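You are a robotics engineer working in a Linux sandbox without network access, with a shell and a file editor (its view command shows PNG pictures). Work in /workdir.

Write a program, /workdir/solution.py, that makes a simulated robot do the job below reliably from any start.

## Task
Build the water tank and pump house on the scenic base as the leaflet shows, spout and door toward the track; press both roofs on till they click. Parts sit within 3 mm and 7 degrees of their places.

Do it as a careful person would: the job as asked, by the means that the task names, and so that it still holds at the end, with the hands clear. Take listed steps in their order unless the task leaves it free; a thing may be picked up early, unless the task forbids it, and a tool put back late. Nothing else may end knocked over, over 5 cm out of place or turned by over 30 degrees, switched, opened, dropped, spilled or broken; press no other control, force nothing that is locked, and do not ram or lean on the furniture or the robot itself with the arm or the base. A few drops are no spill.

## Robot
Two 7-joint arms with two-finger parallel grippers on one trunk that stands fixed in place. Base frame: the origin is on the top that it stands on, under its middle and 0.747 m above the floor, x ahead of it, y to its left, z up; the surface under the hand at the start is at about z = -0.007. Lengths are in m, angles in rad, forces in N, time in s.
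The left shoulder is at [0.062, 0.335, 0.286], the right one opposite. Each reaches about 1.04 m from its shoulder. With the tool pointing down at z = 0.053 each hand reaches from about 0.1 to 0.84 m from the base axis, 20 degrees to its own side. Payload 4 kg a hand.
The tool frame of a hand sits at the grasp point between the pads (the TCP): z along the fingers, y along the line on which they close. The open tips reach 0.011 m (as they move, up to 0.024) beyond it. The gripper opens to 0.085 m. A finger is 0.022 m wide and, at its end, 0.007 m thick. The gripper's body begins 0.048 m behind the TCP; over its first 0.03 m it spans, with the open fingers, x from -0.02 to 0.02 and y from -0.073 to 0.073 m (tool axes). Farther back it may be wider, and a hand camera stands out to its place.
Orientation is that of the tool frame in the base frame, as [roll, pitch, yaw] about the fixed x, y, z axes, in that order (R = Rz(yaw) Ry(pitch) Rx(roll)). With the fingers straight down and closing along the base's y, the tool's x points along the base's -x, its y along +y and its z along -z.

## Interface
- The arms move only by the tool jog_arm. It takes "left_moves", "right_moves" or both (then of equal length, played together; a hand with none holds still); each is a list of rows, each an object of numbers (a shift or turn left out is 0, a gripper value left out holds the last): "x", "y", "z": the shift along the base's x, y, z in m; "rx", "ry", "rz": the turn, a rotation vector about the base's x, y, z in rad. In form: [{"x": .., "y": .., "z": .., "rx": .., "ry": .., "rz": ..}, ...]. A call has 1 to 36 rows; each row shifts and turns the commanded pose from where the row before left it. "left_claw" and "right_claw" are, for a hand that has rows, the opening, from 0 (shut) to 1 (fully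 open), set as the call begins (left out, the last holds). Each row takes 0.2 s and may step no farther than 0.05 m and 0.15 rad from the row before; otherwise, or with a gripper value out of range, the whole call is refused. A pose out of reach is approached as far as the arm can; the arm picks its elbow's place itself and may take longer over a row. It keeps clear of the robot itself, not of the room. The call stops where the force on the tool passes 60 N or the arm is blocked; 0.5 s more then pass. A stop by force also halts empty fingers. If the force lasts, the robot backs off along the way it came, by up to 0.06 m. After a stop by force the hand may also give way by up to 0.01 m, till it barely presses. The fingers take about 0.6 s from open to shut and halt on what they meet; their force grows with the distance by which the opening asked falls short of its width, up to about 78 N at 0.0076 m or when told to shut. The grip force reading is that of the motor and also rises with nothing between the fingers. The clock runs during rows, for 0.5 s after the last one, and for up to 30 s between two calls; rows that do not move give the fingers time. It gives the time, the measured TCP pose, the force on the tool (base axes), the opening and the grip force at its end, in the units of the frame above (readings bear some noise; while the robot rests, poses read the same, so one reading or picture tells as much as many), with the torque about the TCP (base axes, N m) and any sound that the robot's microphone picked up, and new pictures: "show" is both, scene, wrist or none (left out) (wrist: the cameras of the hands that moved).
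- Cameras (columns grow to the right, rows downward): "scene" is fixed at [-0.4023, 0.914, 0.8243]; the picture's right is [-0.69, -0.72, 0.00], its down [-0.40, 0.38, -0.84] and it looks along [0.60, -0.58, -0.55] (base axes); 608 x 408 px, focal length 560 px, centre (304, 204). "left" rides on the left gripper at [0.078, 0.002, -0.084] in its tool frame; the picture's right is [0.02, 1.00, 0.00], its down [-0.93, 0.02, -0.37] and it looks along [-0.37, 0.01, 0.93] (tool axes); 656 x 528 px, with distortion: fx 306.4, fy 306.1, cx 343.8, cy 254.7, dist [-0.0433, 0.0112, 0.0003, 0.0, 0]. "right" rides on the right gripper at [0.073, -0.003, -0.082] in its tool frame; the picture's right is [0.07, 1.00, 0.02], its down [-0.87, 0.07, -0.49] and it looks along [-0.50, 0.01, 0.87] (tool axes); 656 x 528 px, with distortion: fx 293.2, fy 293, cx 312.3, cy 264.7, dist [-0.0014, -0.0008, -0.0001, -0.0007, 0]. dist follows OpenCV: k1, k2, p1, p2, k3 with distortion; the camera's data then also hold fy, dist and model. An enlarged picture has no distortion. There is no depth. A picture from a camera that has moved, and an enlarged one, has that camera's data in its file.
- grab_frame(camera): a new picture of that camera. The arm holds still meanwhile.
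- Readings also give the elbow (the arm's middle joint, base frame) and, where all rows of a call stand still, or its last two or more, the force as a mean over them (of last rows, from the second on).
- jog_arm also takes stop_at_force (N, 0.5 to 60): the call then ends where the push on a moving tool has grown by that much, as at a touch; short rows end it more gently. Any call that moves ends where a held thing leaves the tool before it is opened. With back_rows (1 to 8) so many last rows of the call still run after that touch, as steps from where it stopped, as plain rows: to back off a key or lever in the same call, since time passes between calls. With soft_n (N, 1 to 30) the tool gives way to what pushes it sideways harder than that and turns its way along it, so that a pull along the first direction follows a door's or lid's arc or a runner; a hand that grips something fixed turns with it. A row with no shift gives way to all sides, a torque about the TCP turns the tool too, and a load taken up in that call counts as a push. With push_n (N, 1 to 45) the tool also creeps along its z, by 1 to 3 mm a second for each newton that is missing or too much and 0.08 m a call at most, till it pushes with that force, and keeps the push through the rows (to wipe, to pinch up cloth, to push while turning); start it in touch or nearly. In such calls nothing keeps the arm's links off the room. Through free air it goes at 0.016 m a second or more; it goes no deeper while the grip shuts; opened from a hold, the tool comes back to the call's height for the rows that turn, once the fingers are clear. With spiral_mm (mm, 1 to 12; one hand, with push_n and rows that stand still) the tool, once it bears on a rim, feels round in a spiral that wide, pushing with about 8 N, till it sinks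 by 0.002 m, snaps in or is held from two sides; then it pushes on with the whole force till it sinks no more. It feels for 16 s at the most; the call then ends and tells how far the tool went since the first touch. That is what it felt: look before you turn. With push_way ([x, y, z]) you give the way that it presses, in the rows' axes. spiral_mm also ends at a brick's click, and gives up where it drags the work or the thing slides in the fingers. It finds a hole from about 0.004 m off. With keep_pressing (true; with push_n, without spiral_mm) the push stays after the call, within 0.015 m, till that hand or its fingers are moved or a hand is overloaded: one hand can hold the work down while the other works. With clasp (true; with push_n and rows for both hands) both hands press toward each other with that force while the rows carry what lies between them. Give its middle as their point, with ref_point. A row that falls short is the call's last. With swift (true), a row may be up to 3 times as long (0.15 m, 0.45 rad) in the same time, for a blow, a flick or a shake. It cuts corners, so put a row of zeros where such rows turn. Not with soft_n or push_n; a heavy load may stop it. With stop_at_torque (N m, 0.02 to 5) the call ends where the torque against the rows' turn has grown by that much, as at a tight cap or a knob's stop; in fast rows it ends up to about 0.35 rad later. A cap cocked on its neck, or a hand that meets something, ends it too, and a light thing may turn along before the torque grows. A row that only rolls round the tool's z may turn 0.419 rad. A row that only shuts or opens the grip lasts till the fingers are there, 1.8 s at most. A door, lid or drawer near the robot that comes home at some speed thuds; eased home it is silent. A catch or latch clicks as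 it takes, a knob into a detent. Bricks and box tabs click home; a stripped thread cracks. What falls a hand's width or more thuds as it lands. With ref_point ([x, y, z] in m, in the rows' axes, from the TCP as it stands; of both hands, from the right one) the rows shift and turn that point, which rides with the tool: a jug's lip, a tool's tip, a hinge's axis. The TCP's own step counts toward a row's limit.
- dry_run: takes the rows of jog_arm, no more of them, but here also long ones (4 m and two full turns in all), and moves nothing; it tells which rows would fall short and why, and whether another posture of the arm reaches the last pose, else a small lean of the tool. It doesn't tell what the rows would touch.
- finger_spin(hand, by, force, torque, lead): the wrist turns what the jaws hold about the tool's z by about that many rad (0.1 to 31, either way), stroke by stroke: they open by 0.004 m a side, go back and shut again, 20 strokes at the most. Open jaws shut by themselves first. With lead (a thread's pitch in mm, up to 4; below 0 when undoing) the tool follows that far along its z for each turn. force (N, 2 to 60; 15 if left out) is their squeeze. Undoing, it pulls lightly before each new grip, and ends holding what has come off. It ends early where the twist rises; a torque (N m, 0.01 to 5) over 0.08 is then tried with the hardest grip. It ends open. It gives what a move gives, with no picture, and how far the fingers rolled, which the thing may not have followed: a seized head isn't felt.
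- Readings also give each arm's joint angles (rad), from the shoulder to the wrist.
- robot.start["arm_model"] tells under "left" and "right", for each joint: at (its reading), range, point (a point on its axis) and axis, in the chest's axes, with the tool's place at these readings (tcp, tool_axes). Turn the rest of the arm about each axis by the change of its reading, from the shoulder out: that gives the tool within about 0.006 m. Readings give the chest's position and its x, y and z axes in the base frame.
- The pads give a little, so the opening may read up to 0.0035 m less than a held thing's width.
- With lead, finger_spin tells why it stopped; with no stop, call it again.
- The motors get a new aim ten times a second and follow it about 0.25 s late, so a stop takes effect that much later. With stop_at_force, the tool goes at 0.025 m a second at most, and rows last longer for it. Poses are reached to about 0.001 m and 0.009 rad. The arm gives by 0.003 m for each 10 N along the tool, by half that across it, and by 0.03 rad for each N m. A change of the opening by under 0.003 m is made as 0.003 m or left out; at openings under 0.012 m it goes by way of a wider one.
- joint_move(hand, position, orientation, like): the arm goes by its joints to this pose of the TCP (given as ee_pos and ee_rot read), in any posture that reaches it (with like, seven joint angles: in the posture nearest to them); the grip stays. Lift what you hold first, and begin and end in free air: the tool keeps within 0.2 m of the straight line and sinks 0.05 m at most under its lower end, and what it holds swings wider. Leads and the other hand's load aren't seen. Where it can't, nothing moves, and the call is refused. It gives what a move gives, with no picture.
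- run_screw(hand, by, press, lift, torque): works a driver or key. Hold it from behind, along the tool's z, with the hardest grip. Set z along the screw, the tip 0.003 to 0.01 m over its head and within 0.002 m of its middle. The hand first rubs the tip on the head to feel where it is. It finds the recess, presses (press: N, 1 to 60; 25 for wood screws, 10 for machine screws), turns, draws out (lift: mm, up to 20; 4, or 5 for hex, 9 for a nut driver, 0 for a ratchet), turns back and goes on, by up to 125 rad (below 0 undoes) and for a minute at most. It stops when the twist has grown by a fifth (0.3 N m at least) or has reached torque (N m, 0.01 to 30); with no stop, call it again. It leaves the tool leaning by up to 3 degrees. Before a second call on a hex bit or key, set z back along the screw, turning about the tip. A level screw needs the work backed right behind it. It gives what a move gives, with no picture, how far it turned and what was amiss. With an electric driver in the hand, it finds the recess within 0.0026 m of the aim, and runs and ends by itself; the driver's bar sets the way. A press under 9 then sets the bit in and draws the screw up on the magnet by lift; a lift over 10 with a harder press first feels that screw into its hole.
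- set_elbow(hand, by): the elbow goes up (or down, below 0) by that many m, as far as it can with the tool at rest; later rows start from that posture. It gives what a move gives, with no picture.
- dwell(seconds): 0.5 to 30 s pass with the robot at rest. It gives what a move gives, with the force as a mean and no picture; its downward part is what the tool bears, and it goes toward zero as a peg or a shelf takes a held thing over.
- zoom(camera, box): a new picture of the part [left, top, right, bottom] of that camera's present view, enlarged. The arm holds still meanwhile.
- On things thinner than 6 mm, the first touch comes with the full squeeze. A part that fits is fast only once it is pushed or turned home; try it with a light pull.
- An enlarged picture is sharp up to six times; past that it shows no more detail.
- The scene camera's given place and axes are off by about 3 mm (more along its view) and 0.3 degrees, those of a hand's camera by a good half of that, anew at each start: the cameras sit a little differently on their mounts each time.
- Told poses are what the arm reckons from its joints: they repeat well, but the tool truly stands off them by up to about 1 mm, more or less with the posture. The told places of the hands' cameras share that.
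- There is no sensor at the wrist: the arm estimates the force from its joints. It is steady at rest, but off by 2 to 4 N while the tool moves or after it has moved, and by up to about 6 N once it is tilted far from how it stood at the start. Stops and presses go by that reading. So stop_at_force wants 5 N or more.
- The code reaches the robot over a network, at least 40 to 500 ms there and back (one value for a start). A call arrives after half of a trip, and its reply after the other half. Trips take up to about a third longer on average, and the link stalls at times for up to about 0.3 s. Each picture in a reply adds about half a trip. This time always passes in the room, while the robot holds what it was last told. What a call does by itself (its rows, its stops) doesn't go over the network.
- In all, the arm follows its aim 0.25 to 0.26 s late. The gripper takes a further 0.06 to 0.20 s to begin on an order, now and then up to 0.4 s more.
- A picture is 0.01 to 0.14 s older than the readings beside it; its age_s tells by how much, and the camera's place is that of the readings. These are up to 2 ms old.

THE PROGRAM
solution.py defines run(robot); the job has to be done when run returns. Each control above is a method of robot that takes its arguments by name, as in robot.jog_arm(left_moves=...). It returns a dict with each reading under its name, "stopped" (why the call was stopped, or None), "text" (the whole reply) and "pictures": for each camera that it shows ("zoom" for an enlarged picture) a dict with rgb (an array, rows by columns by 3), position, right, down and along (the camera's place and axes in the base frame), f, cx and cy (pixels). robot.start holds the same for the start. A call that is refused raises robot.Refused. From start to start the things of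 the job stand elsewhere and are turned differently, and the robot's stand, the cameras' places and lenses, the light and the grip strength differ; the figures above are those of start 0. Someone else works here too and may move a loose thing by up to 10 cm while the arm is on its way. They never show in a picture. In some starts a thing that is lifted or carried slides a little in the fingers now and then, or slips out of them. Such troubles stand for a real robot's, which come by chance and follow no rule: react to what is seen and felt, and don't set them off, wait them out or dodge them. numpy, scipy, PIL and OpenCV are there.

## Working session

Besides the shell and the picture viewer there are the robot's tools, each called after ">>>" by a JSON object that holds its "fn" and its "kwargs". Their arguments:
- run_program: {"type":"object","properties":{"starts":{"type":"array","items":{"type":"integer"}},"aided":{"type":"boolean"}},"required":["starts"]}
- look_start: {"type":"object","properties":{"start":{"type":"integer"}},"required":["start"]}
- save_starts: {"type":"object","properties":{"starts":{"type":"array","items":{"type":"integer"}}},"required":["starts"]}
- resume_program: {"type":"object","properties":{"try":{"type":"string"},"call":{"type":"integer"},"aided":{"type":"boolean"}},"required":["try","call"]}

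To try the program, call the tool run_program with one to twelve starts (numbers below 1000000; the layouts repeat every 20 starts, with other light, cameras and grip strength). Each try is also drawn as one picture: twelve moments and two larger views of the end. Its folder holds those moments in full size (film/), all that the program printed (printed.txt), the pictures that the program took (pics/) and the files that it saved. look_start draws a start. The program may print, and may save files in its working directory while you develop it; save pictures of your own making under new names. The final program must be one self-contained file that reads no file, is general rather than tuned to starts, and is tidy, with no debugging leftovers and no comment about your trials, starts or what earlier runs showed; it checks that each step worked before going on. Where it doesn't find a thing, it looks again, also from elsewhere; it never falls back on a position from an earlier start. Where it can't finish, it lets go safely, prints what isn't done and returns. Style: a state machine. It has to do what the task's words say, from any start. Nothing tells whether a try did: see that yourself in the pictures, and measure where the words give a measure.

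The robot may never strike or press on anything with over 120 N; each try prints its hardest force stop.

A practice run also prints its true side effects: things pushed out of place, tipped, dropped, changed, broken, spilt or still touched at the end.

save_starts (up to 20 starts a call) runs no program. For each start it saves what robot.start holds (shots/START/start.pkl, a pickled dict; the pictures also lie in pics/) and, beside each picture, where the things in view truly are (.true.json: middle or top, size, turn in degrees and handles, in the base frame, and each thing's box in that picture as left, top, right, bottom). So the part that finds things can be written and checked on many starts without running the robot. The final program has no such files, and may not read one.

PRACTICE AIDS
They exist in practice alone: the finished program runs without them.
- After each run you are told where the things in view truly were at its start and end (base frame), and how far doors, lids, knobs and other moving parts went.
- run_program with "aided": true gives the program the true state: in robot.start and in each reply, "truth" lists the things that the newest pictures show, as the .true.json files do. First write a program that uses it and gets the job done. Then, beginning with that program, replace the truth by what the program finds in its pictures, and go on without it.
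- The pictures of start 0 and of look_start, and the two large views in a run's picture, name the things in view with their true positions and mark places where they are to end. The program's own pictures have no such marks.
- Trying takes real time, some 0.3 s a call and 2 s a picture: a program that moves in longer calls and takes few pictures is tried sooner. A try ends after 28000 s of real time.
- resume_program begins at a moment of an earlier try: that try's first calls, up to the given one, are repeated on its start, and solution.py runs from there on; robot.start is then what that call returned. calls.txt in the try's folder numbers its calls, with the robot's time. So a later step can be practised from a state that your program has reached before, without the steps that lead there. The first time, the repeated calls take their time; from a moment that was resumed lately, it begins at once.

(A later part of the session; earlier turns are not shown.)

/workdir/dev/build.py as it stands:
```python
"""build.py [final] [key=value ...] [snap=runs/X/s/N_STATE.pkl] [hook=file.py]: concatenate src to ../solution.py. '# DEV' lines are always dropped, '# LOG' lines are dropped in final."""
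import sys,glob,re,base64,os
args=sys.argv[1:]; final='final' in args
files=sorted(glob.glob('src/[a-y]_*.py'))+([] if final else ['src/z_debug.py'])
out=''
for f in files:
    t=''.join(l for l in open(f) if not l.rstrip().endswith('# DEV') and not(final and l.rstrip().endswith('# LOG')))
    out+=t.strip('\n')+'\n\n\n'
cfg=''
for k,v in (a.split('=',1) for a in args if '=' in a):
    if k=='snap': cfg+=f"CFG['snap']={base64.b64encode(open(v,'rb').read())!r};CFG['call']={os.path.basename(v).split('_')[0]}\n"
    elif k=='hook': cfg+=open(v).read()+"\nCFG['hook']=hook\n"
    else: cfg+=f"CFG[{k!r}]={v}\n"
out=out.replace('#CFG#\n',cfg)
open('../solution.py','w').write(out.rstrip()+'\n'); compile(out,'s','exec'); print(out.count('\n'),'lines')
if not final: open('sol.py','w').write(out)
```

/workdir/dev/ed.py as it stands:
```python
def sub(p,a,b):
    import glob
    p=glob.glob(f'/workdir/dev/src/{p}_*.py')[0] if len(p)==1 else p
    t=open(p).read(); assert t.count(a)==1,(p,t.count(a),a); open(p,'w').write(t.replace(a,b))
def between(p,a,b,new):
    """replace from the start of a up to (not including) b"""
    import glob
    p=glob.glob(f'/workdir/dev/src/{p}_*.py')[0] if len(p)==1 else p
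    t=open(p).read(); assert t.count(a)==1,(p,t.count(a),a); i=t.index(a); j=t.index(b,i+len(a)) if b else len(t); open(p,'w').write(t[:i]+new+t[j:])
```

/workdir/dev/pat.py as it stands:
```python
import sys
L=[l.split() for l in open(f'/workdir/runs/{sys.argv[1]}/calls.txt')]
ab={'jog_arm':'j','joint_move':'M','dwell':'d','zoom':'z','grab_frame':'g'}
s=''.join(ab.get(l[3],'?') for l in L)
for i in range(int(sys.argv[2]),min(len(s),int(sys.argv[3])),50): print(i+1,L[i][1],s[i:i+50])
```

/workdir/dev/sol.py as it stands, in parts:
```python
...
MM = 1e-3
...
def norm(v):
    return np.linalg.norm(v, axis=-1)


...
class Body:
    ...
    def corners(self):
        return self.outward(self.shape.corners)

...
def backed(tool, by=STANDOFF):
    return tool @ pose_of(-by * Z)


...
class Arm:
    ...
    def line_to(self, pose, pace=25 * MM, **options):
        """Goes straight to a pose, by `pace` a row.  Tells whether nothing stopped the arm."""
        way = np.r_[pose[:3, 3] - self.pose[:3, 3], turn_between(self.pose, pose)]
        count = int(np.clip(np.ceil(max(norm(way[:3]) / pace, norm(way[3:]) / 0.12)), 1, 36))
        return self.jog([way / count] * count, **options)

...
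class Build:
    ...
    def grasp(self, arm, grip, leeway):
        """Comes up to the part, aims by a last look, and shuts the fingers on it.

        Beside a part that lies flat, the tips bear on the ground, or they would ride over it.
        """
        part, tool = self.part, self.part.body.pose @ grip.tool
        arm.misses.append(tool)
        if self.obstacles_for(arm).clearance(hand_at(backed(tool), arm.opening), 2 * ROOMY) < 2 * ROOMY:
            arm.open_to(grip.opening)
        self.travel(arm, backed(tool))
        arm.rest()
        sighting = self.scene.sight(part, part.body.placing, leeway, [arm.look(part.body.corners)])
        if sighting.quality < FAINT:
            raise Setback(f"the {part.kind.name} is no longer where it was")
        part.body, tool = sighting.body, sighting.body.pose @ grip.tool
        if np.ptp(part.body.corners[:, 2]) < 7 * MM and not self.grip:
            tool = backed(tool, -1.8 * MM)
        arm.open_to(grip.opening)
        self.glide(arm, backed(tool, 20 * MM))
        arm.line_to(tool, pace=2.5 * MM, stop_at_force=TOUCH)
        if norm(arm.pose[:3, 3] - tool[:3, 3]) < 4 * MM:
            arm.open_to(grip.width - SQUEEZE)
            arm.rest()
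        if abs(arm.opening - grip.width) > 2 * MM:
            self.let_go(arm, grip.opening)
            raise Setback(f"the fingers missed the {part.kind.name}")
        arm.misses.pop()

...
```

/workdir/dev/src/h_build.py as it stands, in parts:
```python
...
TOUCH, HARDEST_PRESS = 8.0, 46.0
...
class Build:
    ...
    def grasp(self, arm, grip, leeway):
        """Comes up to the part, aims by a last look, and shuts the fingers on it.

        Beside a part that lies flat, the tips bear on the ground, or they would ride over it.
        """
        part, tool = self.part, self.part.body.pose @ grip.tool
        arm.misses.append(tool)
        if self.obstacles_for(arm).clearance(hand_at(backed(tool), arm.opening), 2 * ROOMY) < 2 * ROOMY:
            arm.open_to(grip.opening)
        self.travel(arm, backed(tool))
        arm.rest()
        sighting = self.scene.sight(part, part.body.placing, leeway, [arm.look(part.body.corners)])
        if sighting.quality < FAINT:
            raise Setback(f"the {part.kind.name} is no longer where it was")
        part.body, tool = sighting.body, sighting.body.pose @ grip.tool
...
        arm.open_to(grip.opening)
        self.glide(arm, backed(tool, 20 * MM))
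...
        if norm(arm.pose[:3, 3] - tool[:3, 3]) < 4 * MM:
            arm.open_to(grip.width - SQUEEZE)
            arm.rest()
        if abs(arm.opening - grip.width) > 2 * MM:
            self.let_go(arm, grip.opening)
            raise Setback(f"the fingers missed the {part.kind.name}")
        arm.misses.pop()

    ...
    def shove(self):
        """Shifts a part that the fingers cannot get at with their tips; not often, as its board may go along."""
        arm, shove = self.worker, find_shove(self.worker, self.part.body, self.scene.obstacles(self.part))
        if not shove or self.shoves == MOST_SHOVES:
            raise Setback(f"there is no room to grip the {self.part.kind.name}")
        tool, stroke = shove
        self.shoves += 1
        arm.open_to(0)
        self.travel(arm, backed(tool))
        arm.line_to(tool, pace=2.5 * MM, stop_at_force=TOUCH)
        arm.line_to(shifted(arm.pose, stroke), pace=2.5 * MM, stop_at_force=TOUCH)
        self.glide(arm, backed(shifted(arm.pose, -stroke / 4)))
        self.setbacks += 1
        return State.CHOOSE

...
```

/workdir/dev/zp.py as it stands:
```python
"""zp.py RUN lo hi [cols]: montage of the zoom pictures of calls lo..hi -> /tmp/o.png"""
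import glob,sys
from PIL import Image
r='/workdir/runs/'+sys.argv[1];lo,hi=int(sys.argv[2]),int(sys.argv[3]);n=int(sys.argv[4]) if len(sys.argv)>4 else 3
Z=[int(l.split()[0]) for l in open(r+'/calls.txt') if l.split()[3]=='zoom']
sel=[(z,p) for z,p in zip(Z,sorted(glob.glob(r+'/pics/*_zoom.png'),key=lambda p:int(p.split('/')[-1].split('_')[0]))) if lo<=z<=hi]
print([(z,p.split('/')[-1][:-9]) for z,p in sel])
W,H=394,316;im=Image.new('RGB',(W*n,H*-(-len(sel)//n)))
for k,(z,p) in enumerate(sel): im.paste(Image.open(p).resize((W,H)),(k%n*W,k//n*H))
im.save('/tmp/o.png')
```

>>> {"fn": "resume_program", "kwargs": {"try": "045_start7110", "call": 519, "aided": true}}

```text
start 7110: the program ran to its end; ended at 1606 s after 195 calls; force stops 0; side effects: none; picture: runs/048_start7110/film.png
truly, at the start (base frame, m): scenic base middle [0.323, 0.01, 0.023], turned -90.0 degrees; red pipe casing middle [0.197, 0.44, 0.021], turned 53.0 degrees; timber frame middle [0.253, 0.391, 0.027], turned 90.0 degrees; timber frame middle [0.258, 0.359, 0.027], turned 90.0 degrees; tank platform middle [0.342, 0.429, 0.007], turned 52.0 degrees; water tank middle [0.352, 0.223, 0.025], turned 37.0 degrees; white model ladder middle [0.252, 0.238, 0.049], turned -90.0 degrees; door wall middle [0.218, -0.221, 0.019], turned -179.0 degrees; two-window wall middle [0.255, -0.206, 0.019], turned 82.0 degrees; end wall middle [0.229, -0.295, 0.019], turned 177.0 degrees; end wall middle [0.237, -0.325, 0.019], turned 72.0 degrees; brick chimney middle [0.267, -0.32, 0.013], turned -36.0 degrees; round green roof middle [0.329, -0.202, 0.017], turned 56.0 degrees; grey gabled roof middle [0.314, 0.328, 0.015], turned 20.0 degrees; water stop leaflet middle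 [0.532, 0.057, 0.13], turned -89.0 degrees; water tank parts board middle [0.294, 0.31, 0.004], turned -90.0 degrees
truly, at the end (base frame, m): scenic base middle [0.324, 0.01, 0.023], turned -90.0 degrees; red pipe casing middle [0.337, 0.067, 0.039], turned 0.0 degrees; timber frame middle [0.337, 0.047, 0.04], turned -90.0 degrees; timber frame middle [0.337, 0.087, 0.04], turned 90.0 degrees; tank platform middle [0.336, 0.067, 0.065], turned -90.0 degrees; water tank middle [0.328, 0.068, 0.089], turned -90.0 degrees; white model ladder middle [0.337, 0.032, 0.062], turned -89.0 degrees; door wall middle [0.325, -0.057, 0.032], turned 90.0 degrees; two-window wall middle [0.359, -0.056, 0.032], turned 90.0 degrees; end wall middle [0.342, -0.034, 0.032], turned 180.0 degrees; end wall middle [0.342, -0.079, 0.032], turned 0.0 degrees; brick chimney middle [0.444, -0.256, 0.008], turned -25.0 degrees; round green roof middle [0.336, 0.068, 0.119], turned 84.0 degrees; grey gabled roof middle [0.315, 0.328, 0.015], turned 20.0 degrees; water stop leaflet middle [0.532, 0.057, 0.13], turned -89.0 degrees; pump house parts board middle [0.263, -0.259, 0.007], turned -94.0 degrees
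shove: there is no room to grip the end wall
end wall | walls [125.3 133. ] [(0.0, 0.66), (-1.0, 0.58)] | l c36.7 w36+5 z18 o20 t90 ASIDE | l c17.1 w32+12 z30 o3 t90 HANDOVER | miss 1.5 | short 2.7 | check q0.75 [ 0.2 -0.1 -0. ] 0.6
debug stop 
real 683 s, cpu 198 s, 65 pictures, 360 MB
```

```bash
cd /workdir; sed -n '/^INSPECT/,$p' runs/048_start7110/log.txt | grep -v -E "CHOOSE|parts board|scenic|identify|joi|register" | cut -c1-150 | head -50
```

```text
INSPECT call 85 t=1223 real=219 end wall
  m24 sight end wall g36 p43+2 q=0.76  err [ 0.   0.3 -0.1] yaw -0.4 tilt 90/90
PLAN call 93 t=1273 real=257 end wall
MAKE_ROOM call 93 t=1273 real=275 end wall
SHOVE call 93 t=1273 real=282 end wall
RECOVER call 93 t=1273 real=283 end wall
    95 jog r [ 0.   0.  39.8]  -> [ 230.7 -281.1  192.8] F[-1.8 -0.3 -1.3] w85.2 g0   
INSPECT call 95 t=1305 real=301 end wall
  m26 sight end wall g36 p46+2 q=0.77  err [-0.1  0.1 -0. ] yaw -0.4 tilt 90/90
PLAN call 102 t=1310 real=311 end wall
MAKE_ROOM call 102 t=1310 real=329 end wall
SHOVE call 102 t=1310 real=337 end wall
    103 jog r  right_claw=0.00 -> [ 254.7 -314.5  152.6] F[-0.4  0.7 -0.2] w0.0 g42   
    105 jog r [-13.1 -15.2 -40.4] stop_at_force=8.00 -> [ 193.6 -313.2   29.4] F[-0.1 -1.   0.1] w0.0 g42   
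    106 jog r [11.  11.6  0. ] stop_at_force=8.00 -> [ 204.4 -301.2   30.2] F[-0.4 -1.3 -0.1] w0.0 g42   
    107 jog r [10.6 12.4 40.2] stop_at_force=12.00 -> [ 215.1 -288.4   70. ] F[-1.  -1.4 -0.1] w0.0 g42   
INSPECT call 107 t=1357 real=373 end wall
    108 jog r  right_claw=1.00 -> [ 214.9 -288.6   69.9] F[-1.1 -1.5 -0.2] w85.2 g0   
  m28 sight end wall g36 p49+2 q=0.64 0.63  err [ 0.1 -0.4 -0.1] yaw -0.2 tilt 91/90
PLAN call 115 t=1368 real=385 end wall
  # l c36.7 w36+5 z18 o20 t90 ASIDE
TAKE call 115 t=1368 real=411 end wall
    117 jog l  left_claw=0.44 -> [360.3 399.9 280.3] F[ 2.1  0.7 -0.4] w37.6 g0   
    120 jog l [  0.1   0.1 -44.9] stop_at_force=12.00 -> [ 214.7 -319.2   70. ] F[ 0.9 -1.1  0.4] w37.6 g0   
  m30 sight end wall g1 p52+1 q=0.67 0.67 0.67 0.67 moved [-0.6  0.3  1.5] [ 0.2 -0.7  0.1] err [-0.5 -0.   1.4] yaw -0.1 tilt 91/90
    123 jog l  left_claw=0.44 -> [ 214.8 -319.4   70.8] F[ 0.8 -1.1  0.4] w37.6 g0   
    124 jog l [ -1.6   0.1 -25.6] stop_at_force=12.00 -> [ 213.1 -318.9   44.9] F[1.2 0.9 0.7] w37.6 g0   
    125 jog l [ -0.1  -0.3 -19.7] stop_at_force=8.00 -> [ 213.  -319.6   25.4] F[1.4 0.8 1. ] w37.6 g0   
    126 jog l  left_claw=0.33 -> [ 213.1 -319.9   26.4] F[1.1 1.3 2.3] w32.8 g34   
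    128 jog l [ 0.  0. 40.] stop_at_force=12.00 -> [ 213.3 -319.5   65.3] F[-0.4  0.2  0. ] w32.8 g34   
SET_DOWN call 128 t=1426 real=455 end wall
    132 jog l [  0.2   0.1 -30. ] stop_at_force=12.00 -> [514.9 364.8  45.7] F[0.2 1.1 0.1] w32.8 g34   
    133 jog l [  0.   0. -32.] stop_at_force=8.00 -> [515.8 364.9  20.6] F[0.8 0.6 0.1] w32.8 g34  in row 21 (left hand): the force on the tool change
    134 jog l  left_claw=0.44 -> [515.6 364.8  20.5] F[ 0.6  0.7 -0.6] w38.0 g0   
    135 jog l [ 0.3 -0.1 45. ]  -> [514.9 365.   65.4] F[-0.1  0.3 -1.2] w38.0 g0   
INSPECT call 135 t=1460 real=498 end wall
    136 jog l  left_claw=1.00 -> [515.2 365.   65.8] F[-0.1  0.1 -1.1] w84.8 g0   
    137 jog l [  0.   0. 135.] stop_at_force=12.00 -> [515.  365.4 200.3] F[-0.3  0.4 -1.4] w84.8 g0   
    139 jog l [ -0.3  -0.1 -42.9] stop_at_force=12.00 -> [521.7 404.9 158.3] F[-0.1  1.2  0. ] w84.8 g0   
  m31 sight end wall g36 p53+2 q=0.70 0.70  err [1.2 1.1 0.7] yaw -0.2 tilt 88/90
PLAN call 145 t=1486 real=521 end wall
  # l c17.1 w32+12 z30 o3 t90 HANDOVER
TAKE call 145 t=1486 real=537 end wall
  m32 sight end wall g1 p56+1 q=0.79 0.79 moved [-0.6  0.3  0.7] [ 0.3  0.2 -0.1] err [0.6 1.4 1.4] yaw -0.4 tilt 89/90
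    149 jog l  left_claw=0.49 -> [537.6 366.5  66.3] F[ 1.3  0.3 -0.7] w41.2 g0   
    150 jog l [  0.2  -0.2 -26.6] stop_at_force=12.00 -> [538.  366.5  39.8] F[ 0.2  0.2 -0.6] w41.2 g0   
    151 jog l [  0.   -0.5 -20.1] stop_at_force=8.00 -> [538.2 366.2  19.5] F[0.  0.2 0.2] w41.2 g0   
    152 jog l  left_claw=0.29 -> [538.2 366.1  21.1] F[-0.5  0.4  2. ] w29.6 g30   
    154 jog l [ 0.  0. 40.] stop_at_force=12.00 -> [537.7 365.8  59.8] F[ 0.3  1.4 -2.2] w29.6 g30   
HAND_OVER call 154 t=1518 real=559 end wall
```

```bash
cd /workdir/dev; cat > /tmp/e.py <<'E'
from ed import *
sub('h','''        if np.ptp(part.body.corners[:, 2]) < 7 * MM and not self.grip:
            tool = backed(tool, -1.8 * MM)
''','''        lies_flat = np.ptp(part.body.corners[:, 2]) < 7 * MM and not self.grip
''')
sub('h','''        arm.line_to(tool, pace=2.5 * MM, stop_at_force=TOUCH)
        if norm(arm.pose''','''        arm.line_to(backed(tool, -3 * MM * lies_flat), pace=2.5 * MM, stop_at_force=TOUCH)
        if norm(arm.pose''')
E
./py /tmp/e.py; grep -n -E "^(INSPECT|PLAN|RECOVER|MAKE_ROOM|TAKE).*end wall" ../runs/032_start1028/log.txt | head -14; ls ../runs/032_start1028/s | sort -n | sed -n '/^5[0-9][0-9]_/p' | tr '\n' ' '
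```

```text
563:INSPECT call 493 t=894 real=1521 end wall
573:PLAN call 502 t=916 real=1541 end wall
575:TAKE call 502 t=916 real=1589 end wall
615:INSPECT call 534 t=996 real=1678 end wall
630:PLAN call 550 t=1021 real=1702 end wall
631:MAKE_ROOM call 550 t=1021 real=1731 end wall
632:RECOVER call 550 t=1021 real=1731 end wall
635:INSPECT call 552 t=1049 real=1745 end wall
643:PLAN call 559 t=1054 real=1754 end wall
644:MAKE_ROOM call 559 t=1054 real=1777 end wall
645:RECOVER call 559 t=1054 real=1777 end wall
648:INSPECT call 561 t=1082 real=1790 end wall
655:PLAN call 568 t=1088 real=1799 end wall
656:MAKE_ROOM call 568 t=1088 real=1832 end wall
502_PLAN.pkl 502_TAKE.pkl 511_CARRY.pkl 518_ALIGN.pkl 527_INSERT.pkl 528_RELEASE.pkl 530_CHECK.pkl 534_CHOOSE.pkl 534_INSPECT.pkl 550_MAKE_ROOM.pkl 550_PLAN.pkl 550_RECOVER.pkl 552_CHOOSE.pkl 552_INSPECT.pkl 559_MAKE_ROOM.pkl 559_PLAN.pkl 559_RECOVER.pkl 561_CHOOSE.pkl 561_INSPECT.pkl 568_MAKE_ROOM.pkl 568_PLAN.pkl 568_RECOVER.pkl 570_CHOOSE.pkl 570_INSPECT.pkl 577_MAKE_ROOM.pkl 577_PLAN.pkl 577_RECOVER.pkl 579_SURVEY.pkl 597_CHOOSE.pkl 597_INSPECT.pkl 
```

```bash
cd /workdir/dev; python build.py verbose=1 limit=6000 stop=11 setbacks=6 snap=../runs/032_start1028/s/534_INSPECT.pkl
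```

```text
2420 lines
```

>>> {"fn": "resume_program", "kwargs": {"try": "032_start1028", "call": 534, "aided": true}}

```text
start 1028: the program ran to its end; ended at 1209 s after 93 calls; force stops 0; side effects: none; picture: runs/049_start1028/film.png
truly, at the start (base frame, m): scenic base middle [0.35, 0.032, 0.025], turned -87.0 degrees; red pipe casing middle [0.216, 0.331, 0.028], turned 36.0 degrees; timber frame middle [0.253, 0.414, 0.029], turned 93.0 degrees; timber frame middle [0.238, 0.376, 0.029], turned 94.0 degrees; tank platform middle [0.331, 0.41, 0.009], turned 165.0 degrees; water tank middle [0.339, 0.32, 0.027], turned -64.0 degrees; white model ladder middle [0.263, 0.249, 0.052], turned -87.0 degrees; door wall middle [0.295, -0.222, 0.02], turned 156.0 degrees; two-window wall middle [0.349, -0.217, 0.02], turned 90.0 degrees; end wall middle [0.301, -0.304, 0.02], turned -127.0 degrees; end wall middle [0.313, -0.318, 0.02], turned 48.0 degrees; brick chimney middle [0.366, -0.311, 0.014], turned -21.0 degrees; round green roof middle [0.35, 0.254, 0.018], turned 97.0 degrees; grey gabled roof middle [0.401, -0.233, 0.016], turned -47.0 degrees; water stop leaflet middle [0.566, 0.096, 0.129], turned -82.0 degrees; water tank parts board middle [0.303, 0.329, 0.004], turned -87.0 degrees
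truly, at the end (base frame, m): scenic base middle [0.35, 0.032, 0.025], turned -87.0 degrees; red pipe casing middle [0.36, 0.094, 0.042], turned -177.0 degrees; timber frame middle [0.362, 0.072, 0.042], turned -86.0 degrees; timber frame middle [0.36, 0.116, 0.042], turned 93.0 degrees; tank platform middle [0.361, 0.094, 0.069], turned 93.0 degrees; water tank middle [0.352, 0.093, 0.095], turned -86.0 degrees; white model ladder middle [0.363, 0.056, 0.066], turned -86.0 degrees; door wall middle [0.356, -0.04, 0.034], turned -87.0 degrees; two-window wall middle [0.393, -0.037, 0.034], turned 93.0 degrees; end wall middle [0.373, -0.015, 0.034], turned -176.0 degrees; end wall middle [0.376, -0.063, 0.034], turned -177.0 degrees; brick chimney middle [0.37, -0.311, 0.014], turned -20.0 degrees; round green roof middle [0.361, 0.094, 0.128], turned 70.0 degrees; grey gabled roof middle [0.41, -0.232, 0.016], turned -47.0 degrees; pump house parts board middle [0.352, -0.262, 0.008], turned -94.0 degrees; water stop leaflet middle [0.566, 0.096, 0.129], turned -82.0 degrees
end wall | r c71.2 w47+12 z12 o7 t80 ASIDE | r c12.3 w32+12 z6 o3 t90 HANDOVER | miss 2.5 | miss 0.6 | short 34.2 | spiral -0.5 | check q0.77 [ 0.1 -0.3  0.1] 0.9
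debug stop 
real 234 s, cpu 51 s, 20 pictures, 186 MB
```

```bash
cd /workdir; grep -A8 -E "^TAKE" runs/049_start1028/log.txt | grep -v -E "CHOOSE|parts board|scenic|identify|joi|register" | cut -c1-140 | head -24
```

```text
TAKE call 551 t=1023 real=50 end wall
  m6 sight end wall g1 p5+1 q=0.63 0.63 0.63 0.63 moved [-0.2  1.3  0.5] [-0.1  1.2  0.9] err [-0.1  0.8  0.6] yaw 0.8 tilt 91/90
    555 jog r  right_claw=0.69 -> [ 307.7 -308.1   68.8] F[-0.2 -0.3 -0.7] w58.8 g0   
    556 jog r [  1.5  -4.8 -23.7] stop_at_force=12.00 -> [ 309.5 -312.5   44.9] F[-0.7 -0.7  0.5] w58.8 g0   
    557 jog r [  0.2  -6.4 -22.1] stop_at_force=8.00 -> [ 309.  -318.6   24.4] F[-1.   0.2  2.8] w58.8 g1  in row 10 (right hand): the force
    558 jog r  right_claw=0.49 -> [ 308.1 -318.6   26.6] F[-2.2 -1.2  8.9] w47.3 g45   
    560 jog r [ 0.  0. 40.] stop_at_force=12.00 -> [ 308.7 -318.2   64.5] F[-1.1 -0.7  0. ] w47.3 g42   
SET_DOWN call 560 t=1072 real=77 end wall
--
TAKE call 574 t=1096 real=109 end wall
  m8 sight end wall g1 p9+1 q=0.86 0.86 0.86 0.44 moved [-0.3  0.5  0.9] [ 0.3 -0.1 -0. ] err [ 0.5 -0.6  1. ] yaw 0.1 tilt 90/90
    578 jog r  right_claw=0.51 -> [ 530.9 -342.4   64.9] F[ 0.5 -0.8 -1.1] w43.5 g0   
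    579 jog r [ -0.4  -0.4 -24.2] stop_at_force=12.00 -> [ 530.7 -343.8   40.9] F[0.2 0.2 1.3] w43.5 g0   
    580 jog r [ -0.3   0.9 -23.2] stop_at_force=8.00 -> [ 530.7 -342.6   18.4] F[0.2 0.4 1.5] w43.5 g0   
    581 jog r  right_claw=0.31 -> [ 532.4 -342.9   20. ] F[ 0.5 -2.8  3.1] w32.0 g46   
    583 jog r [ 0.  0. 40.] stop_at_force=12.00 -> [ 530.6 -342.4   57.6] F[ 0.9 -0.4 -0.1] w32.0 g45   
HAND_OVER call 583 t=1122 real=125 end wall
```

```bash
cd /workdir/dev; python build.py; (timeout 400 ./py mock.py 2 8 10 > /tmp/s0.txt &); timeout 400 ./py mock.py 4 12 19; sleep 10; cat /tmp/s0.txt; python build.py final; cp ../solution.py final_v5.py; awk 'length>120' ../solution.py
```

```text
2415 lines
4 91s 16 OK ['l c5.7 w5+12 z45 o29 t30', 'l c5.1 w4+12 z24 o0 t0', 'r c8.1 w4+12 z31 o6 t30', 'r c6.2 w4+12 z27 o1 t15']
12 79s 16 OK ['r c8.7 w4+12 z31 o6 t30', 'r c8.7 w4+12 z31 o6 t30']
19 43s 16 OK ['l c5.3 w18+12 z36 o2 t30']
2 37s 16 OK []
8 111s 16 OK ['r c12.2 w32+12 z23 o0 t0 ASIDE']
2317 lines
```

>>> {"fn": "run_program", "kwargs": {"starts": [7210,7212,7213,7215,7216,7218,7208,7204]}}

```text
start 7210: the program ran to its end; ended at 1473 s after 697 calls; force stops 0; side effects: none; picture: runs/050_start7210/film.png
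truly, at the start (base frame, m): scenic base middle [0.323, 0.01, 0.023], turned -90.0 degrees; red pipe casing middle [0.197, 0.44, 0.021], turned 53.0 degrees; timber frame middle [0.253, 0.391, 0.027], turned 90.0 degrees; timber frame middle [0.258, 0.359, 0.027], turned 90.0 degrees; tank platform middle [0.342, 0.429, 0.007], turned 52.0 degrees; water tank middle [0.352, 0.223, 0.025], turned 37.0 degrees; white model ladder middle [0.252, 0.238, 0.049], turned -90.0 degrees; door wall middle [0.218, -0.221, 0.019], turned -179.0 degrees; two-window wall middle [0.255, -0.207, 0.019], turned 82.0 degrees; end wall middle [0.229, -0.295, 0.019], turned 177.0 degrees; end wall middle [0.237, -0.325, 0.019], turned 72.0 degrees; brick chimney middle [0.267, -0.32, 0.013], turned -36.0 degrees; round green roof middle [0.329, -0.202, 0.017], turned 56.0 degrees; grey gabled roof middle [0.314, 0.328, 0.015], turned 20.0 degrees; water stop leaflet middle [0.532, 0.057, 0.13], turned -89.0 degrees; water tank parts board middle [0.294, 0.31, 0.004], turned -90.0 degrees
truly, at the end (base frame, m): scenic base middle [0.323, 0.01, 0.023], turned -90.0 degrees; red pipe casing middle [0.336, 0.067, 0.039], turned 0.0 degrees; timber frame middle [0.336, 0.047, 0.04], turned -90.0 degrees; timber frame middle [0.336, 0.087, 0.04], turned 90.0 degrees; tank platform middle [0.337, 0.067, 0.065], turned 90.0 degrees; water tank middle [0.328, 0.066, 0.089], turned -89.0 degrees; white model ladder middle [0.336, 0.031, 0.062], turned -90.0 degrees; door wall middle [0.325, -0.057, 0.032], turned 90.0 degrees; end wall middle [0.342, -0.034, 0.032], turned 180.0 degrees; end wall middle [0.342, -0.079, 0.032], turned 180.0 degrees; brick chimney middle [0.342, -0.057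, 0.074], turned -90.0 degrees; round green roof middle [0.336, 0.066, 0.119], turned 82.0 degrees; grey gabled roof middle [0.342, -0.057, 0.056], turned -90.0 degrees; water tank parts board middle [0.293, 0.309, 0.004], turned -90.0 degrees; pump house parts board middle [0.263, -0.267, 0.007], turned -93.0 degrees; water stop leaflet middle [0.532, 0.057, 0.13], turned -89.0 degrees
take: the gabled roof is no longer where it was
inspect: the gabled roof is not where it seemed to be
The water tank and the pump house are built.

start 7212: the program ran to its end; ended at 1154 s after 619 calls; force stops 0; side effects: none; picture: runs/050_start7212/film.png
truly, at the start (base frame, m): scenic base middle [0.332, -0.063, 0.02], turned -105.0 degrees; red pipe casing middle [0.378, 0.373, 0.018], turned -77.0 degrees; timber frame middle [0.358, 0.331, 0.024], turned 75.0 degrees; timber frame middle [0.345, 0.283, 0.024], turned 75.0 degrees; tank platform middle [0.446, 0.282, 0.005], turned 14.0 degrees; water tank middle [0.401, 0.125, 0.022], turned -68.0 degrees; white model ladder middle [0.316, 0.171, 0.048], turned -105.0 degrees; door wall middle [0.249, -0.264, 0.016], turned -158.0 degrees; two-window wall middle [0.21, -0.262, 0.016], turned -100.0 degrees; end wall middle [0.209, -0.335, 0.016], turned -112.0 degrees; end wall middle [0.186, -0.394, 0.016], turned -49.0 degrees; brick chimney middle [0.232, -0.227, 0.01], turned -83.0 degrees; round green roof middle [0.423, 0.193, 0.013], turned -179.0 degrees; grey gabled roof middle [0.311, -0.273, 0.011], turned -14.0 degrees; water stop leaflet middle [0.533, -0.083, 0.125], turned -103.0 degrees; water tank parts board middle [0.379, 0.235, 0.0], turned -105.0 degrees
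truly, at the end (base frame, m): scenic base middle [0.332, -0.063, 0.02], turned -105.0 degrees; red pipe casing middle [0.362, -0.007, 0.038], turned -105.0 degrees; timber frame middle [0.356, -0.028, 0.038], turned -105.0 degrees; timber frame middle [0.367, 0.014, 0.038], turned 76.0 degrees; tank platform middle [0.362, -0.007, 0.065], turned 76.0 degrees; water tank middle [0.354, -0.005, 0.091], turned -104.0 degrees; white model ladder middle [0.352, -0.044, 0.062], turned -104.0 degrees; door wall middle [0.316, -0.133, 0.03], turned 75.0 degrees; two-window wall middle [0.351, -0.142, 0.03], turned 75.0 degrees; end wall middle [0.34, -0.114, 0.03], turned -15.0 degrees; end wall middle [0.328, -0.161, 0.03], turned -14.0 degrees; brick chimney middle [0.334, -0.137, 0.076], turned -105.0 degrees; round green roof middle [0.362, -0.007, 0.124], turned 150.0 degrees; grey gabled roof middle [0.334, -0.138, 0.056], turned 75.0 degrees; pump house parts board middle [0.242, -0.322, 0.003], turned -110.0 degrees; water tank parts board middle [0.379, 0.235, 0.0], turned -105.0 degrees
The water tank and the pump house are built.

start 7213: the program ran to its end; ended at 1302 s after 627 calls; force stops 0; side effects: none; picture: runs/050_start7213/film.png
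truly, at the start (base frame, m): scenic base middle [0.4, -0.025, 0.023], turned -99.0 degrees; red pipe casing middle [0.351, 0.417, 0.021], turned 136.0 degrees; timber frame middle [0.385, 0.367, 0.027], turned 81.0 degrees; timber frame middle [0.377, 0.319, 0.027], turned 81.0 degrees; tank platform middle [0.494, 0.347, 0.008], turned -95.0 degrees; water tank middle [0.445, 0.283, 0.025], turned 129.0 degrees; white model ladder middle [0.361, 0.208, 0.05], turned -99.0 degrees; door wall middle [0.322, -0.239, 0.019], turned -80.0 degrees; two-window wall middle [0.281, -0.252, 0.019], turned 162.0 degrees; end wall middle [0.285, -0.329, 0.019], turned 180.0 degrees; end wall middle [0.29, -0.371, 0.019], turned 70.0 degrees; brick chimney middle [0.317, -0.349, 0.013], turned -118.0 degrees; round green roof middle [0.455, 0.169, 0.016], turned 69.0 degrees; grey gabled roof middle [0.378, -0.409, 0.012], turned 149.0 degrees; water tank parts board middle [0.415, 0.276, 0.003], turned -99.0 degrees; water stop leaflet middle [0.626, 0.015, 0.129], turned -95.0 degrees
truly, at the end (base frame, m): scenic base middle [0.4, -0.025, 0.023], turned -98.0 degrees; red pipe casing middle [0.423, 0.032, 0.04], turned 82.0 degrees; timber frame middle [0.42, 0.011, 0.041], turned -99.0 degrees; timber frame middle [0.426, 0.053, 0.041], turned -98.0 degrees; tank platform middle [0.423, 0.032, 0.067], turned -98.0 degrees; water tank middle [0.415, 0.033, 0.092], turned -98.0 degrees; white model ladder middle [0.417, -0.004, 0.064], turned -98.0 degrees; door wall middle [0.392, -0.094, 0.033], turned -98.0 degrees; end wall middle [0.413, -0.073, 0.033], turned 172.0 degrees; end wall middle [0.406, -0.121, 0.033], turned -8.0 degrees; brick chimney middle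 [0.409, -0.097, 0.077], turned -99.0 degrees; round green roof middle [0.423, 0.032, 0.124], turned 25.0 degrees; grey gabled roof middle [0.409, -0.097, 0.058], turned -99.0 degrees; pump house parts board middle [0.32, -0.298, 0.007], turned -90.0 degrees; water tank parts board middle [0.415, 0.276, 0.003], turned -99.0 degrees
The water tank and the pump house are built.

start 7215: the program ran to its end; ended at 1381 s after 665 calls; force stops 0; side effects: none; picture: runs/050_start7215/film.png
truly, at the start (base frame, m): scenic base middle [0.31, -0.042, 0.018], turned -91.0 degrees; red pipe casing middle [0.205, 0.26, 0.021], turned -158.0 degrees; timber frame middle [0.242, 0.342, 0.021], turned 89.0 degrees; timber frame middle [0.23, 0.309, 0.021], turned 88.0 degrees; tank platform middle [0.318, 0.332, 0.003], turned -101.0 degrees; water tank middle [0.329, 0.235, 0.019], turned -38.0 degrees; white model ladder middle [0.24, 0.185, 0.044], turned -91.0 degrees; door wall middle [0.251, -0.277, 0.014], turned -19.0 degrees; two-window wall middle [0.221, -0.253, 0.014], turned -164.0 degrees; end wall middle [0.207, -0.316, 0.014], turned 34.0 degrees; end wall middle [0.192, -0.368, 0.014], turned -93.0 degrees; brick chimney middle [0.268, -0.428, 0.008], turned 74.0 degrees; round green roof middle [0.345, 0.15, 0.011], turned -87.0 degrees; grey gabled roof middle [0.316, -0.252, 0.009], turned 21.0 degrees; water stop leaflet middle [0.542, 0.006, 0.124], turned -91.0 degrees; water tank parts board middle [0.284, 0.258, -0.002], turned -91.0 degrees
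truly, at the end (base frame, m): scenic base middle [0.31, -0.042, 0.018], turned -91.0 degrees; red pipe casing middle [0.324, 0.017, 0.034], turned 0.0 degrees; timber frame middle [0.324, -0.004, 0.035], turned -91.0 degrees; timber frame middle [0.324, 0.037, 0.035], turned 89.0 degrees; tank platform middle [0.324, 0.016, 0.06], turned -90.0 degrees; water tank middle [0.315, 0.017, 0.085], turned -90.0 degrees; white model ladder middle [0.324, -0.02, 0.057], turned -92.0 degrees; door wall middle [0.31, -0.111, 0.027], turned -91.0 degrees; end wall middle [0.329, -0.087, 0.027], turned 179.0 degrees; end wall middle [0.328, -0.134, 0.027], turned -1.0 degrees; brick chimney middle [0.328, -0.111, 0.07], turned 89.0 degrees; round green roof middle [0.323, 0.017, 0.116], turned -97.0 degrees; grey gabled roof middle [0.328, -0.111, 0.052], turned 90.0 degrees; pump house parts board middle [0.237, -0.316, 0.001], turned -117.0 degrees; water tank parts board middle [0.284, 0.258, -0.002], turned -91.0 degrees
The water tank and the pump house are built.

start 7216: the program ran to its end; ended at 1226 s after 603 calls; force stops 0; side effects: none; picture: runs/050_start7216/film.png
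truly, at the start (base frame, m): scenic base middle [0.329, -0.028, 0.019], turned -93.0 degrees; red pipe casing middle [0.209, 0.275, 0.016], turned 116.0 degrees; timber frame middle [0.278, 0.357, 0.022], turned 87.0 degrees; timber frame middle [0.292, 0.287, 0.022], turned 97.0 degrees; tank platform middle [0.366, 0.346, 0.004], turned 112.0 degrees; water tank middle [0.367, 0.269, 0.02], turned -106.0 degrees; white model ladder middle [0.27, 0.203, 0.045], turned -93.0 degrees; door wall middle [0.262, -0.247, 0.015], turned 44.0 degrees; two-window wall middle [0.214, -0.258, 0.015], turned -27.0 degrees; end wall middle [0.233, -0.304, 0.015], turned -110.0 degrees; end wall middle [0.246, -0.367, 0.015], turned -126.0 degrees; brick chimney middle [0.238, -0.221, 0.009], turned 89.0 degrees; round green roof middle [0.386, 0.197, 0.012], turned 24.0 degrees; grey gabled roof middle [0.326, -0.275, 0.01], turned 162.0 degrees; water stop leaflet middle [0.535, -0.125, 0.125], turned -89.0 degrees; water tank parts board middle [0.315, 0.273, 0.0], turned -93.0 degrees
truly, at the end (base frame, m): scenic base middle [0.329, -0.028, 0.019], turned -93.0 degrees; red pipe casing middle [0.345, 0.029, 0.035], turned -93.0 degrees; timber frame middle [0.344, 0.009, 0.035], turned -93.0 degrees; timber frame middle [0.346, 0.049, 0.035], turned 87.0 degrees; tank platform middle [0.345, 0.03, 0.06], turned 87.0 degrees; water tank middle [0.337, 0.031, 0.085], turned -94.0 degrees; white model ladder middle [0.343, -0.006, 0.058], turned -94.0 degrees; door wall middle [0.327, -0.094, 0.028], turned -93.0 degrees; end wall middle [0.345, -0.073, 0.028], turned -3.0 degrees; end wall middle [0.342, -0.118, 0.028], turned -3.0 degrees; brick chimney middle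 [0.344, -0.095, 0.07], turned -4.0 degrees; round green roof middle [0.345, 0.03, 0.115], turned -2.0 degrees; grey gabled roof middle [0.343, -0.095, 0.052], turned -93.0 degrees; pump house parts board middle [0.273, -0.3, 0.003], turned -87.0 degrees; water tank parts board middle [0.315, 0.273, 0.0], turned -93.0 degrees; water stop leaflet middle [0.535, -0.125, 0.125], turned -89.0 degrees
The water tank and the pump house are built.

start 7218: the program ran to its end; ended at 1292 s after 627 calls; force stops 0; side effects: none; picture: runs/050_start7218/film.png
truly, at the start (base frame, m): scenic base middle [0.362, 0.032, 0.019], turned -83.0 degrees; red pipe casing middle [0.236, 0.32, 0.023], turned -76.0 degrees; timber frame middle [0.237, 0.408, 0.023], turned 97.0 degrees; timber frame middle [0.243, 0.358, 0.023], turned 97.0 degrees; tank platform middle [0.347, 0.421, 0.003], turned -79.0 degrees; water tank middle [0.367, 0.233, 0.021], turned -36.0 degrees; white model ladder middle [0.259, 0.24, 0.048], turned -83.0 degrees; door wall middle [0.322, -0.221, 0.015], turned -23.0 degrees; two-window wall middle [0.383, -0.207, 0.015], turned 80.0 degrees; end wall middle [0.342, -0.311, 0.015], turned 174.0 degrees; end wall middle [0.329, -0.349, 0.015], turned 118.0 degrees; brick chimney middle [0.414, -0.345, 0.008], turned 70.0 degrees; round green roof middle [0.333, 0.321, 0.012], turned -47.0 degrees; grey gabled roof middle [0.434, -0.18, 0.01], turned -84.0 degrees; water tank parts board middle [0.294, 0.325, -0.002], turned -83.0 degrees; water stop leaflet middle [0.58, 0.156, 0.123], turned -81.0 degrees
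truly, at the end (base frame, m): scenic base middle [0.362, 0.032, 0.019], turned -83.0 degrees; red pipe casing middle [0.369, 0.096, 0.037], turned -82.0 degrees; timber frame middle [0.371, 0.074, 0.037], turned -83.0 degrees; timber frame middle [0.366, 0.118, 0.037], turned 97.0 degrees; tank platform middle [0.369, 0.097, 0.065], turned -82.0 degrees; water tank middle [0.36, 0.096, 0.092], turned -83.0 degrees; white model ladder middle [0.373, 0.058, 0.062], turned -82.0 degrees; door wall middle [0.373, -0.041, 0.029], turned 97.0 degrees; end wall middle [0.389, -0.013, 0.029], turned -173.0 degrees; end wall middle [0.395, -0.063, 0.029], turned -172.0 degrees; brick chimney middle [0.392, -0.039, 0.076], turned 97.0 degrees; round green roof middle [0.369, 0.097, 0.126], turned -80.0 degrees; grey gabled roof middle [0.392, -0.039, 0.056], turned -83.0 degrees; pump house parts board middle [0.38, -0.264, 0.002], turned -84.0 degrees; water tank parts board middle [0.293, 0.325, -0.002], turned -82.0 degrees; water stop leaflet middle [0.58, 0.156, 0.123], turned -81.0 degrees
The water tank and the pump house are built.

start 7208: the program ran to its end; ended at 1301 s after 659 calls; force stops 0; side effects: none; picture: runs/050_start7208/film.png
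truly, at the start (base frame, m): scenic base middle [0.35, 0.032, 0.025], turned -87.0 degrees; red pipe casing middle [0.216, 0.331, 0.028], turned 36.0 degrees; timber frame middle [0.253, 0.414, 0.029], turned 93.0 degrees; timber frame middle [0.238, 0.376, 0.029], turned 94.0 degrees; tank platform middle [0.331, 0.41, 0.009], turned 165.0 degrees; water tank middle [0.339, 0.32, 0.027], turned -64.0 degrees; white model ladder middle [0.263, 0.249, 0.052], turned -87.0 degrees; door wall middle [0.295, -0.222, 0.02], turned 156.0 degrees; two-window wall middle [0.349, -0.217, 0.02], turned 90.0 degrees; end wall middle [0.301, -0.304, 0.02], turned -127.0 degrees; end wall middle [0.313, -0.318, 0.02], turned 48.0 degrees; brick chimney middle [0.366, -0.311, 0.014], turned -21.0 degrees; round green roof middle [0.35, 0.254, 0.018], turned 97.0 degrees; grey gabled roof middle [0.401, -0.233, 0.016], turned -47.0 degrees; water stop leaflet middle [0.566, 0.096, 0.129], turned -82.0 degrees; water tank parts board middle [0.303, 0.329, 0.004], turned -87.0 degrees
truly, at the end (base frame, m): scenic base middle [0.351, 0.032, 0.025], turned -87.0 degrees; red pipe casing middle [0.361, 0.094, 0.042], turned -177.0 degrees; timber frame middle [0.362, 0.072, 0.042], turned -87.0 degrees; timber frame middle [0.36, 0.115, 0.042], turned 93.0 degrees; tank platform middle [0.361, 0.093, 0.069], turned 94.0 degrees; water tank middle [0.353, 0.093, 0.095], turned -86.0 degrees; white model ladder middle [0.363, 0.056, 0.066], turned -87.0 degrees; end wall middle [0.376, -0.063, 0.034], turned -177.0 degrees; brick chimney middle [0.374, -0.039, 0.08], turned 4.0 degrees; round green roof middle [0.362, 0.093, 0.128], turned 62.0 degrees; grey gabled roof middle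 [0.375, -0.039, 0.06], turned 94.0 degrees; water tank parts board middle [0.303, 0.329, 0.004], turned -87.0 degrees; pump house parts board middle [0.347, -0.262, 0.008], turned -94.0 degrees; water stop leaflet middle [0.566, 0.096, 0.129], turned -82.0 degrees
The water tank and the pump house are built.

start 7204: the program ran to its end; ended at 1233 s after 609 calls; force stops 0; side effects: none; picture: runs/050_start7204/film.png
truly, at the start (base frame, m): scenic base middle [0.281, -0.053, 0.024], turned -93.0 degrees; red pipe casing middle [0.233, 0.234, 0.028], turned 162.0 degrees; timber frame middle [0.229, 0.317, 0.028], turned 74.0 degrees; timber frame middle [0.22, 0.289, 0.028], turned 87.0 degrees; tank platform middle [0.329, 0.325, 0.008], turned 91.0 degrees; water tank middle [0.324, 0.234, 0.026], turned 179.0 degrees; white model ladder middle [0.215, 0.17, 0.053], turned -93.0 degrees; door wall middle [0.216, -0.283, 0.02], turned -24.0 degrees; two-window wall middle [0.26, -0.287, 0.02], turned 126.0 degrees; end wall middle [0.223, -0.388, 0.02], turned 34.0 degrees; end wall middle [0.229, -0.417, 0.02], turned -146.0 degrees; brick chimney middle [0.261, -0.336, 0.013], turned 173.0 degrees; round green roof middle [0.325, 0.155, 0.017], turned -75.0 degrees; grey gabled roof middle [0.295, -0.406, 0.015], turned 32.0 degrees; water stop leaflet middle [0.506, 0.014, 0.128], turned -94.0 degrees; water tank parts board middle [0.265, 0.248, 0.003], turned -93.0 degrees
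truly, at the end (base frame, m): scenic base middle [0.28, -0.053, 0.024], turned -93.0 degrees; red pipe casing middle [0.298, 0.01, 0.042], turned 177.0 degrees; timber frame middle [0.297, -0.012, 0.042], turned -93.0 degrees; timber frame middle [0.299, 0.032, 0.042], turned 87.0 degrees; tank platform middle [0.298, 0.009, 0.07], turned 87.0 degrees; water tank middle [0.289, 0.009, 0.097], turned -92.0 degrees; white model ladder middle [0.296, -0.029, 0.067], turned -93.0 degrees; door wall middle [0.279, -0.128, 0.034], turned -93.0 degrees; end wall middle [0.299, -0.103, 0.034], turned 178.0 degrees; end wall middle [0.296, -0.154, 0.034], turned 177.0 degrees; brick chimney middle [0.298, -0.128, 0.081], turned 178.0 degrees; round green roof middle [0.298, 0.009, 0.132], turned -81.0 degrees; grey gabled roof middle [0.298, -0.128, 0.061], turned 87.0 degrees; pump house parts board middle [0.27, -0.337, 0.006], turned -93.0 degrees; water tank parts board middle [0.265, 0.248, 0.003], turned -93.0 degrees; water stop leaflet middle [0.506, 0.014, 0.128], turned -94.0 degrees
viewpoint: there is no clear way
viewpoint: there is no clear way
The water tank and the pump house are built.
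```

```bash
cd /workdir/dev; python pat.py 050_start7208 350 660;  python zp.py 050_start7208 618 626 2
```

```text
351 663.4 jddzzjdzzjjjjjdzzMMdzMdzzMdzjjjjdjMjMddzzjdzzjdzzj
401 758.9 jjjjdzzMjMdzMdzzMdzjjjjdjMMddzzjjdzzjdzzjjjjjdzzMj
451 859.2 MdzMdzzMdzjjjjdjjMjjjjjMdzMdzzMdzjjjjdjMMddzzjdzzj
501 983.5 dzzjjjjjdzzMjjMdzMdzMdzzMdzjjjjdjMMddzzMjdzjjjjdjj
551 1082.1 jMMjMddzzjdzzjjjjjdzzMMdzMdzzMdzjjjjdjMjMddzzjdzzj
601 1184.7 dzzjjjjjjjjdzzMMdjMdzzMMdzMdzzMdzjjjjdjMMddzzjdzzj
651 1287.5 jjjjdzzMM
[(621, '668'), (622, '669'), (626, '673')]
```

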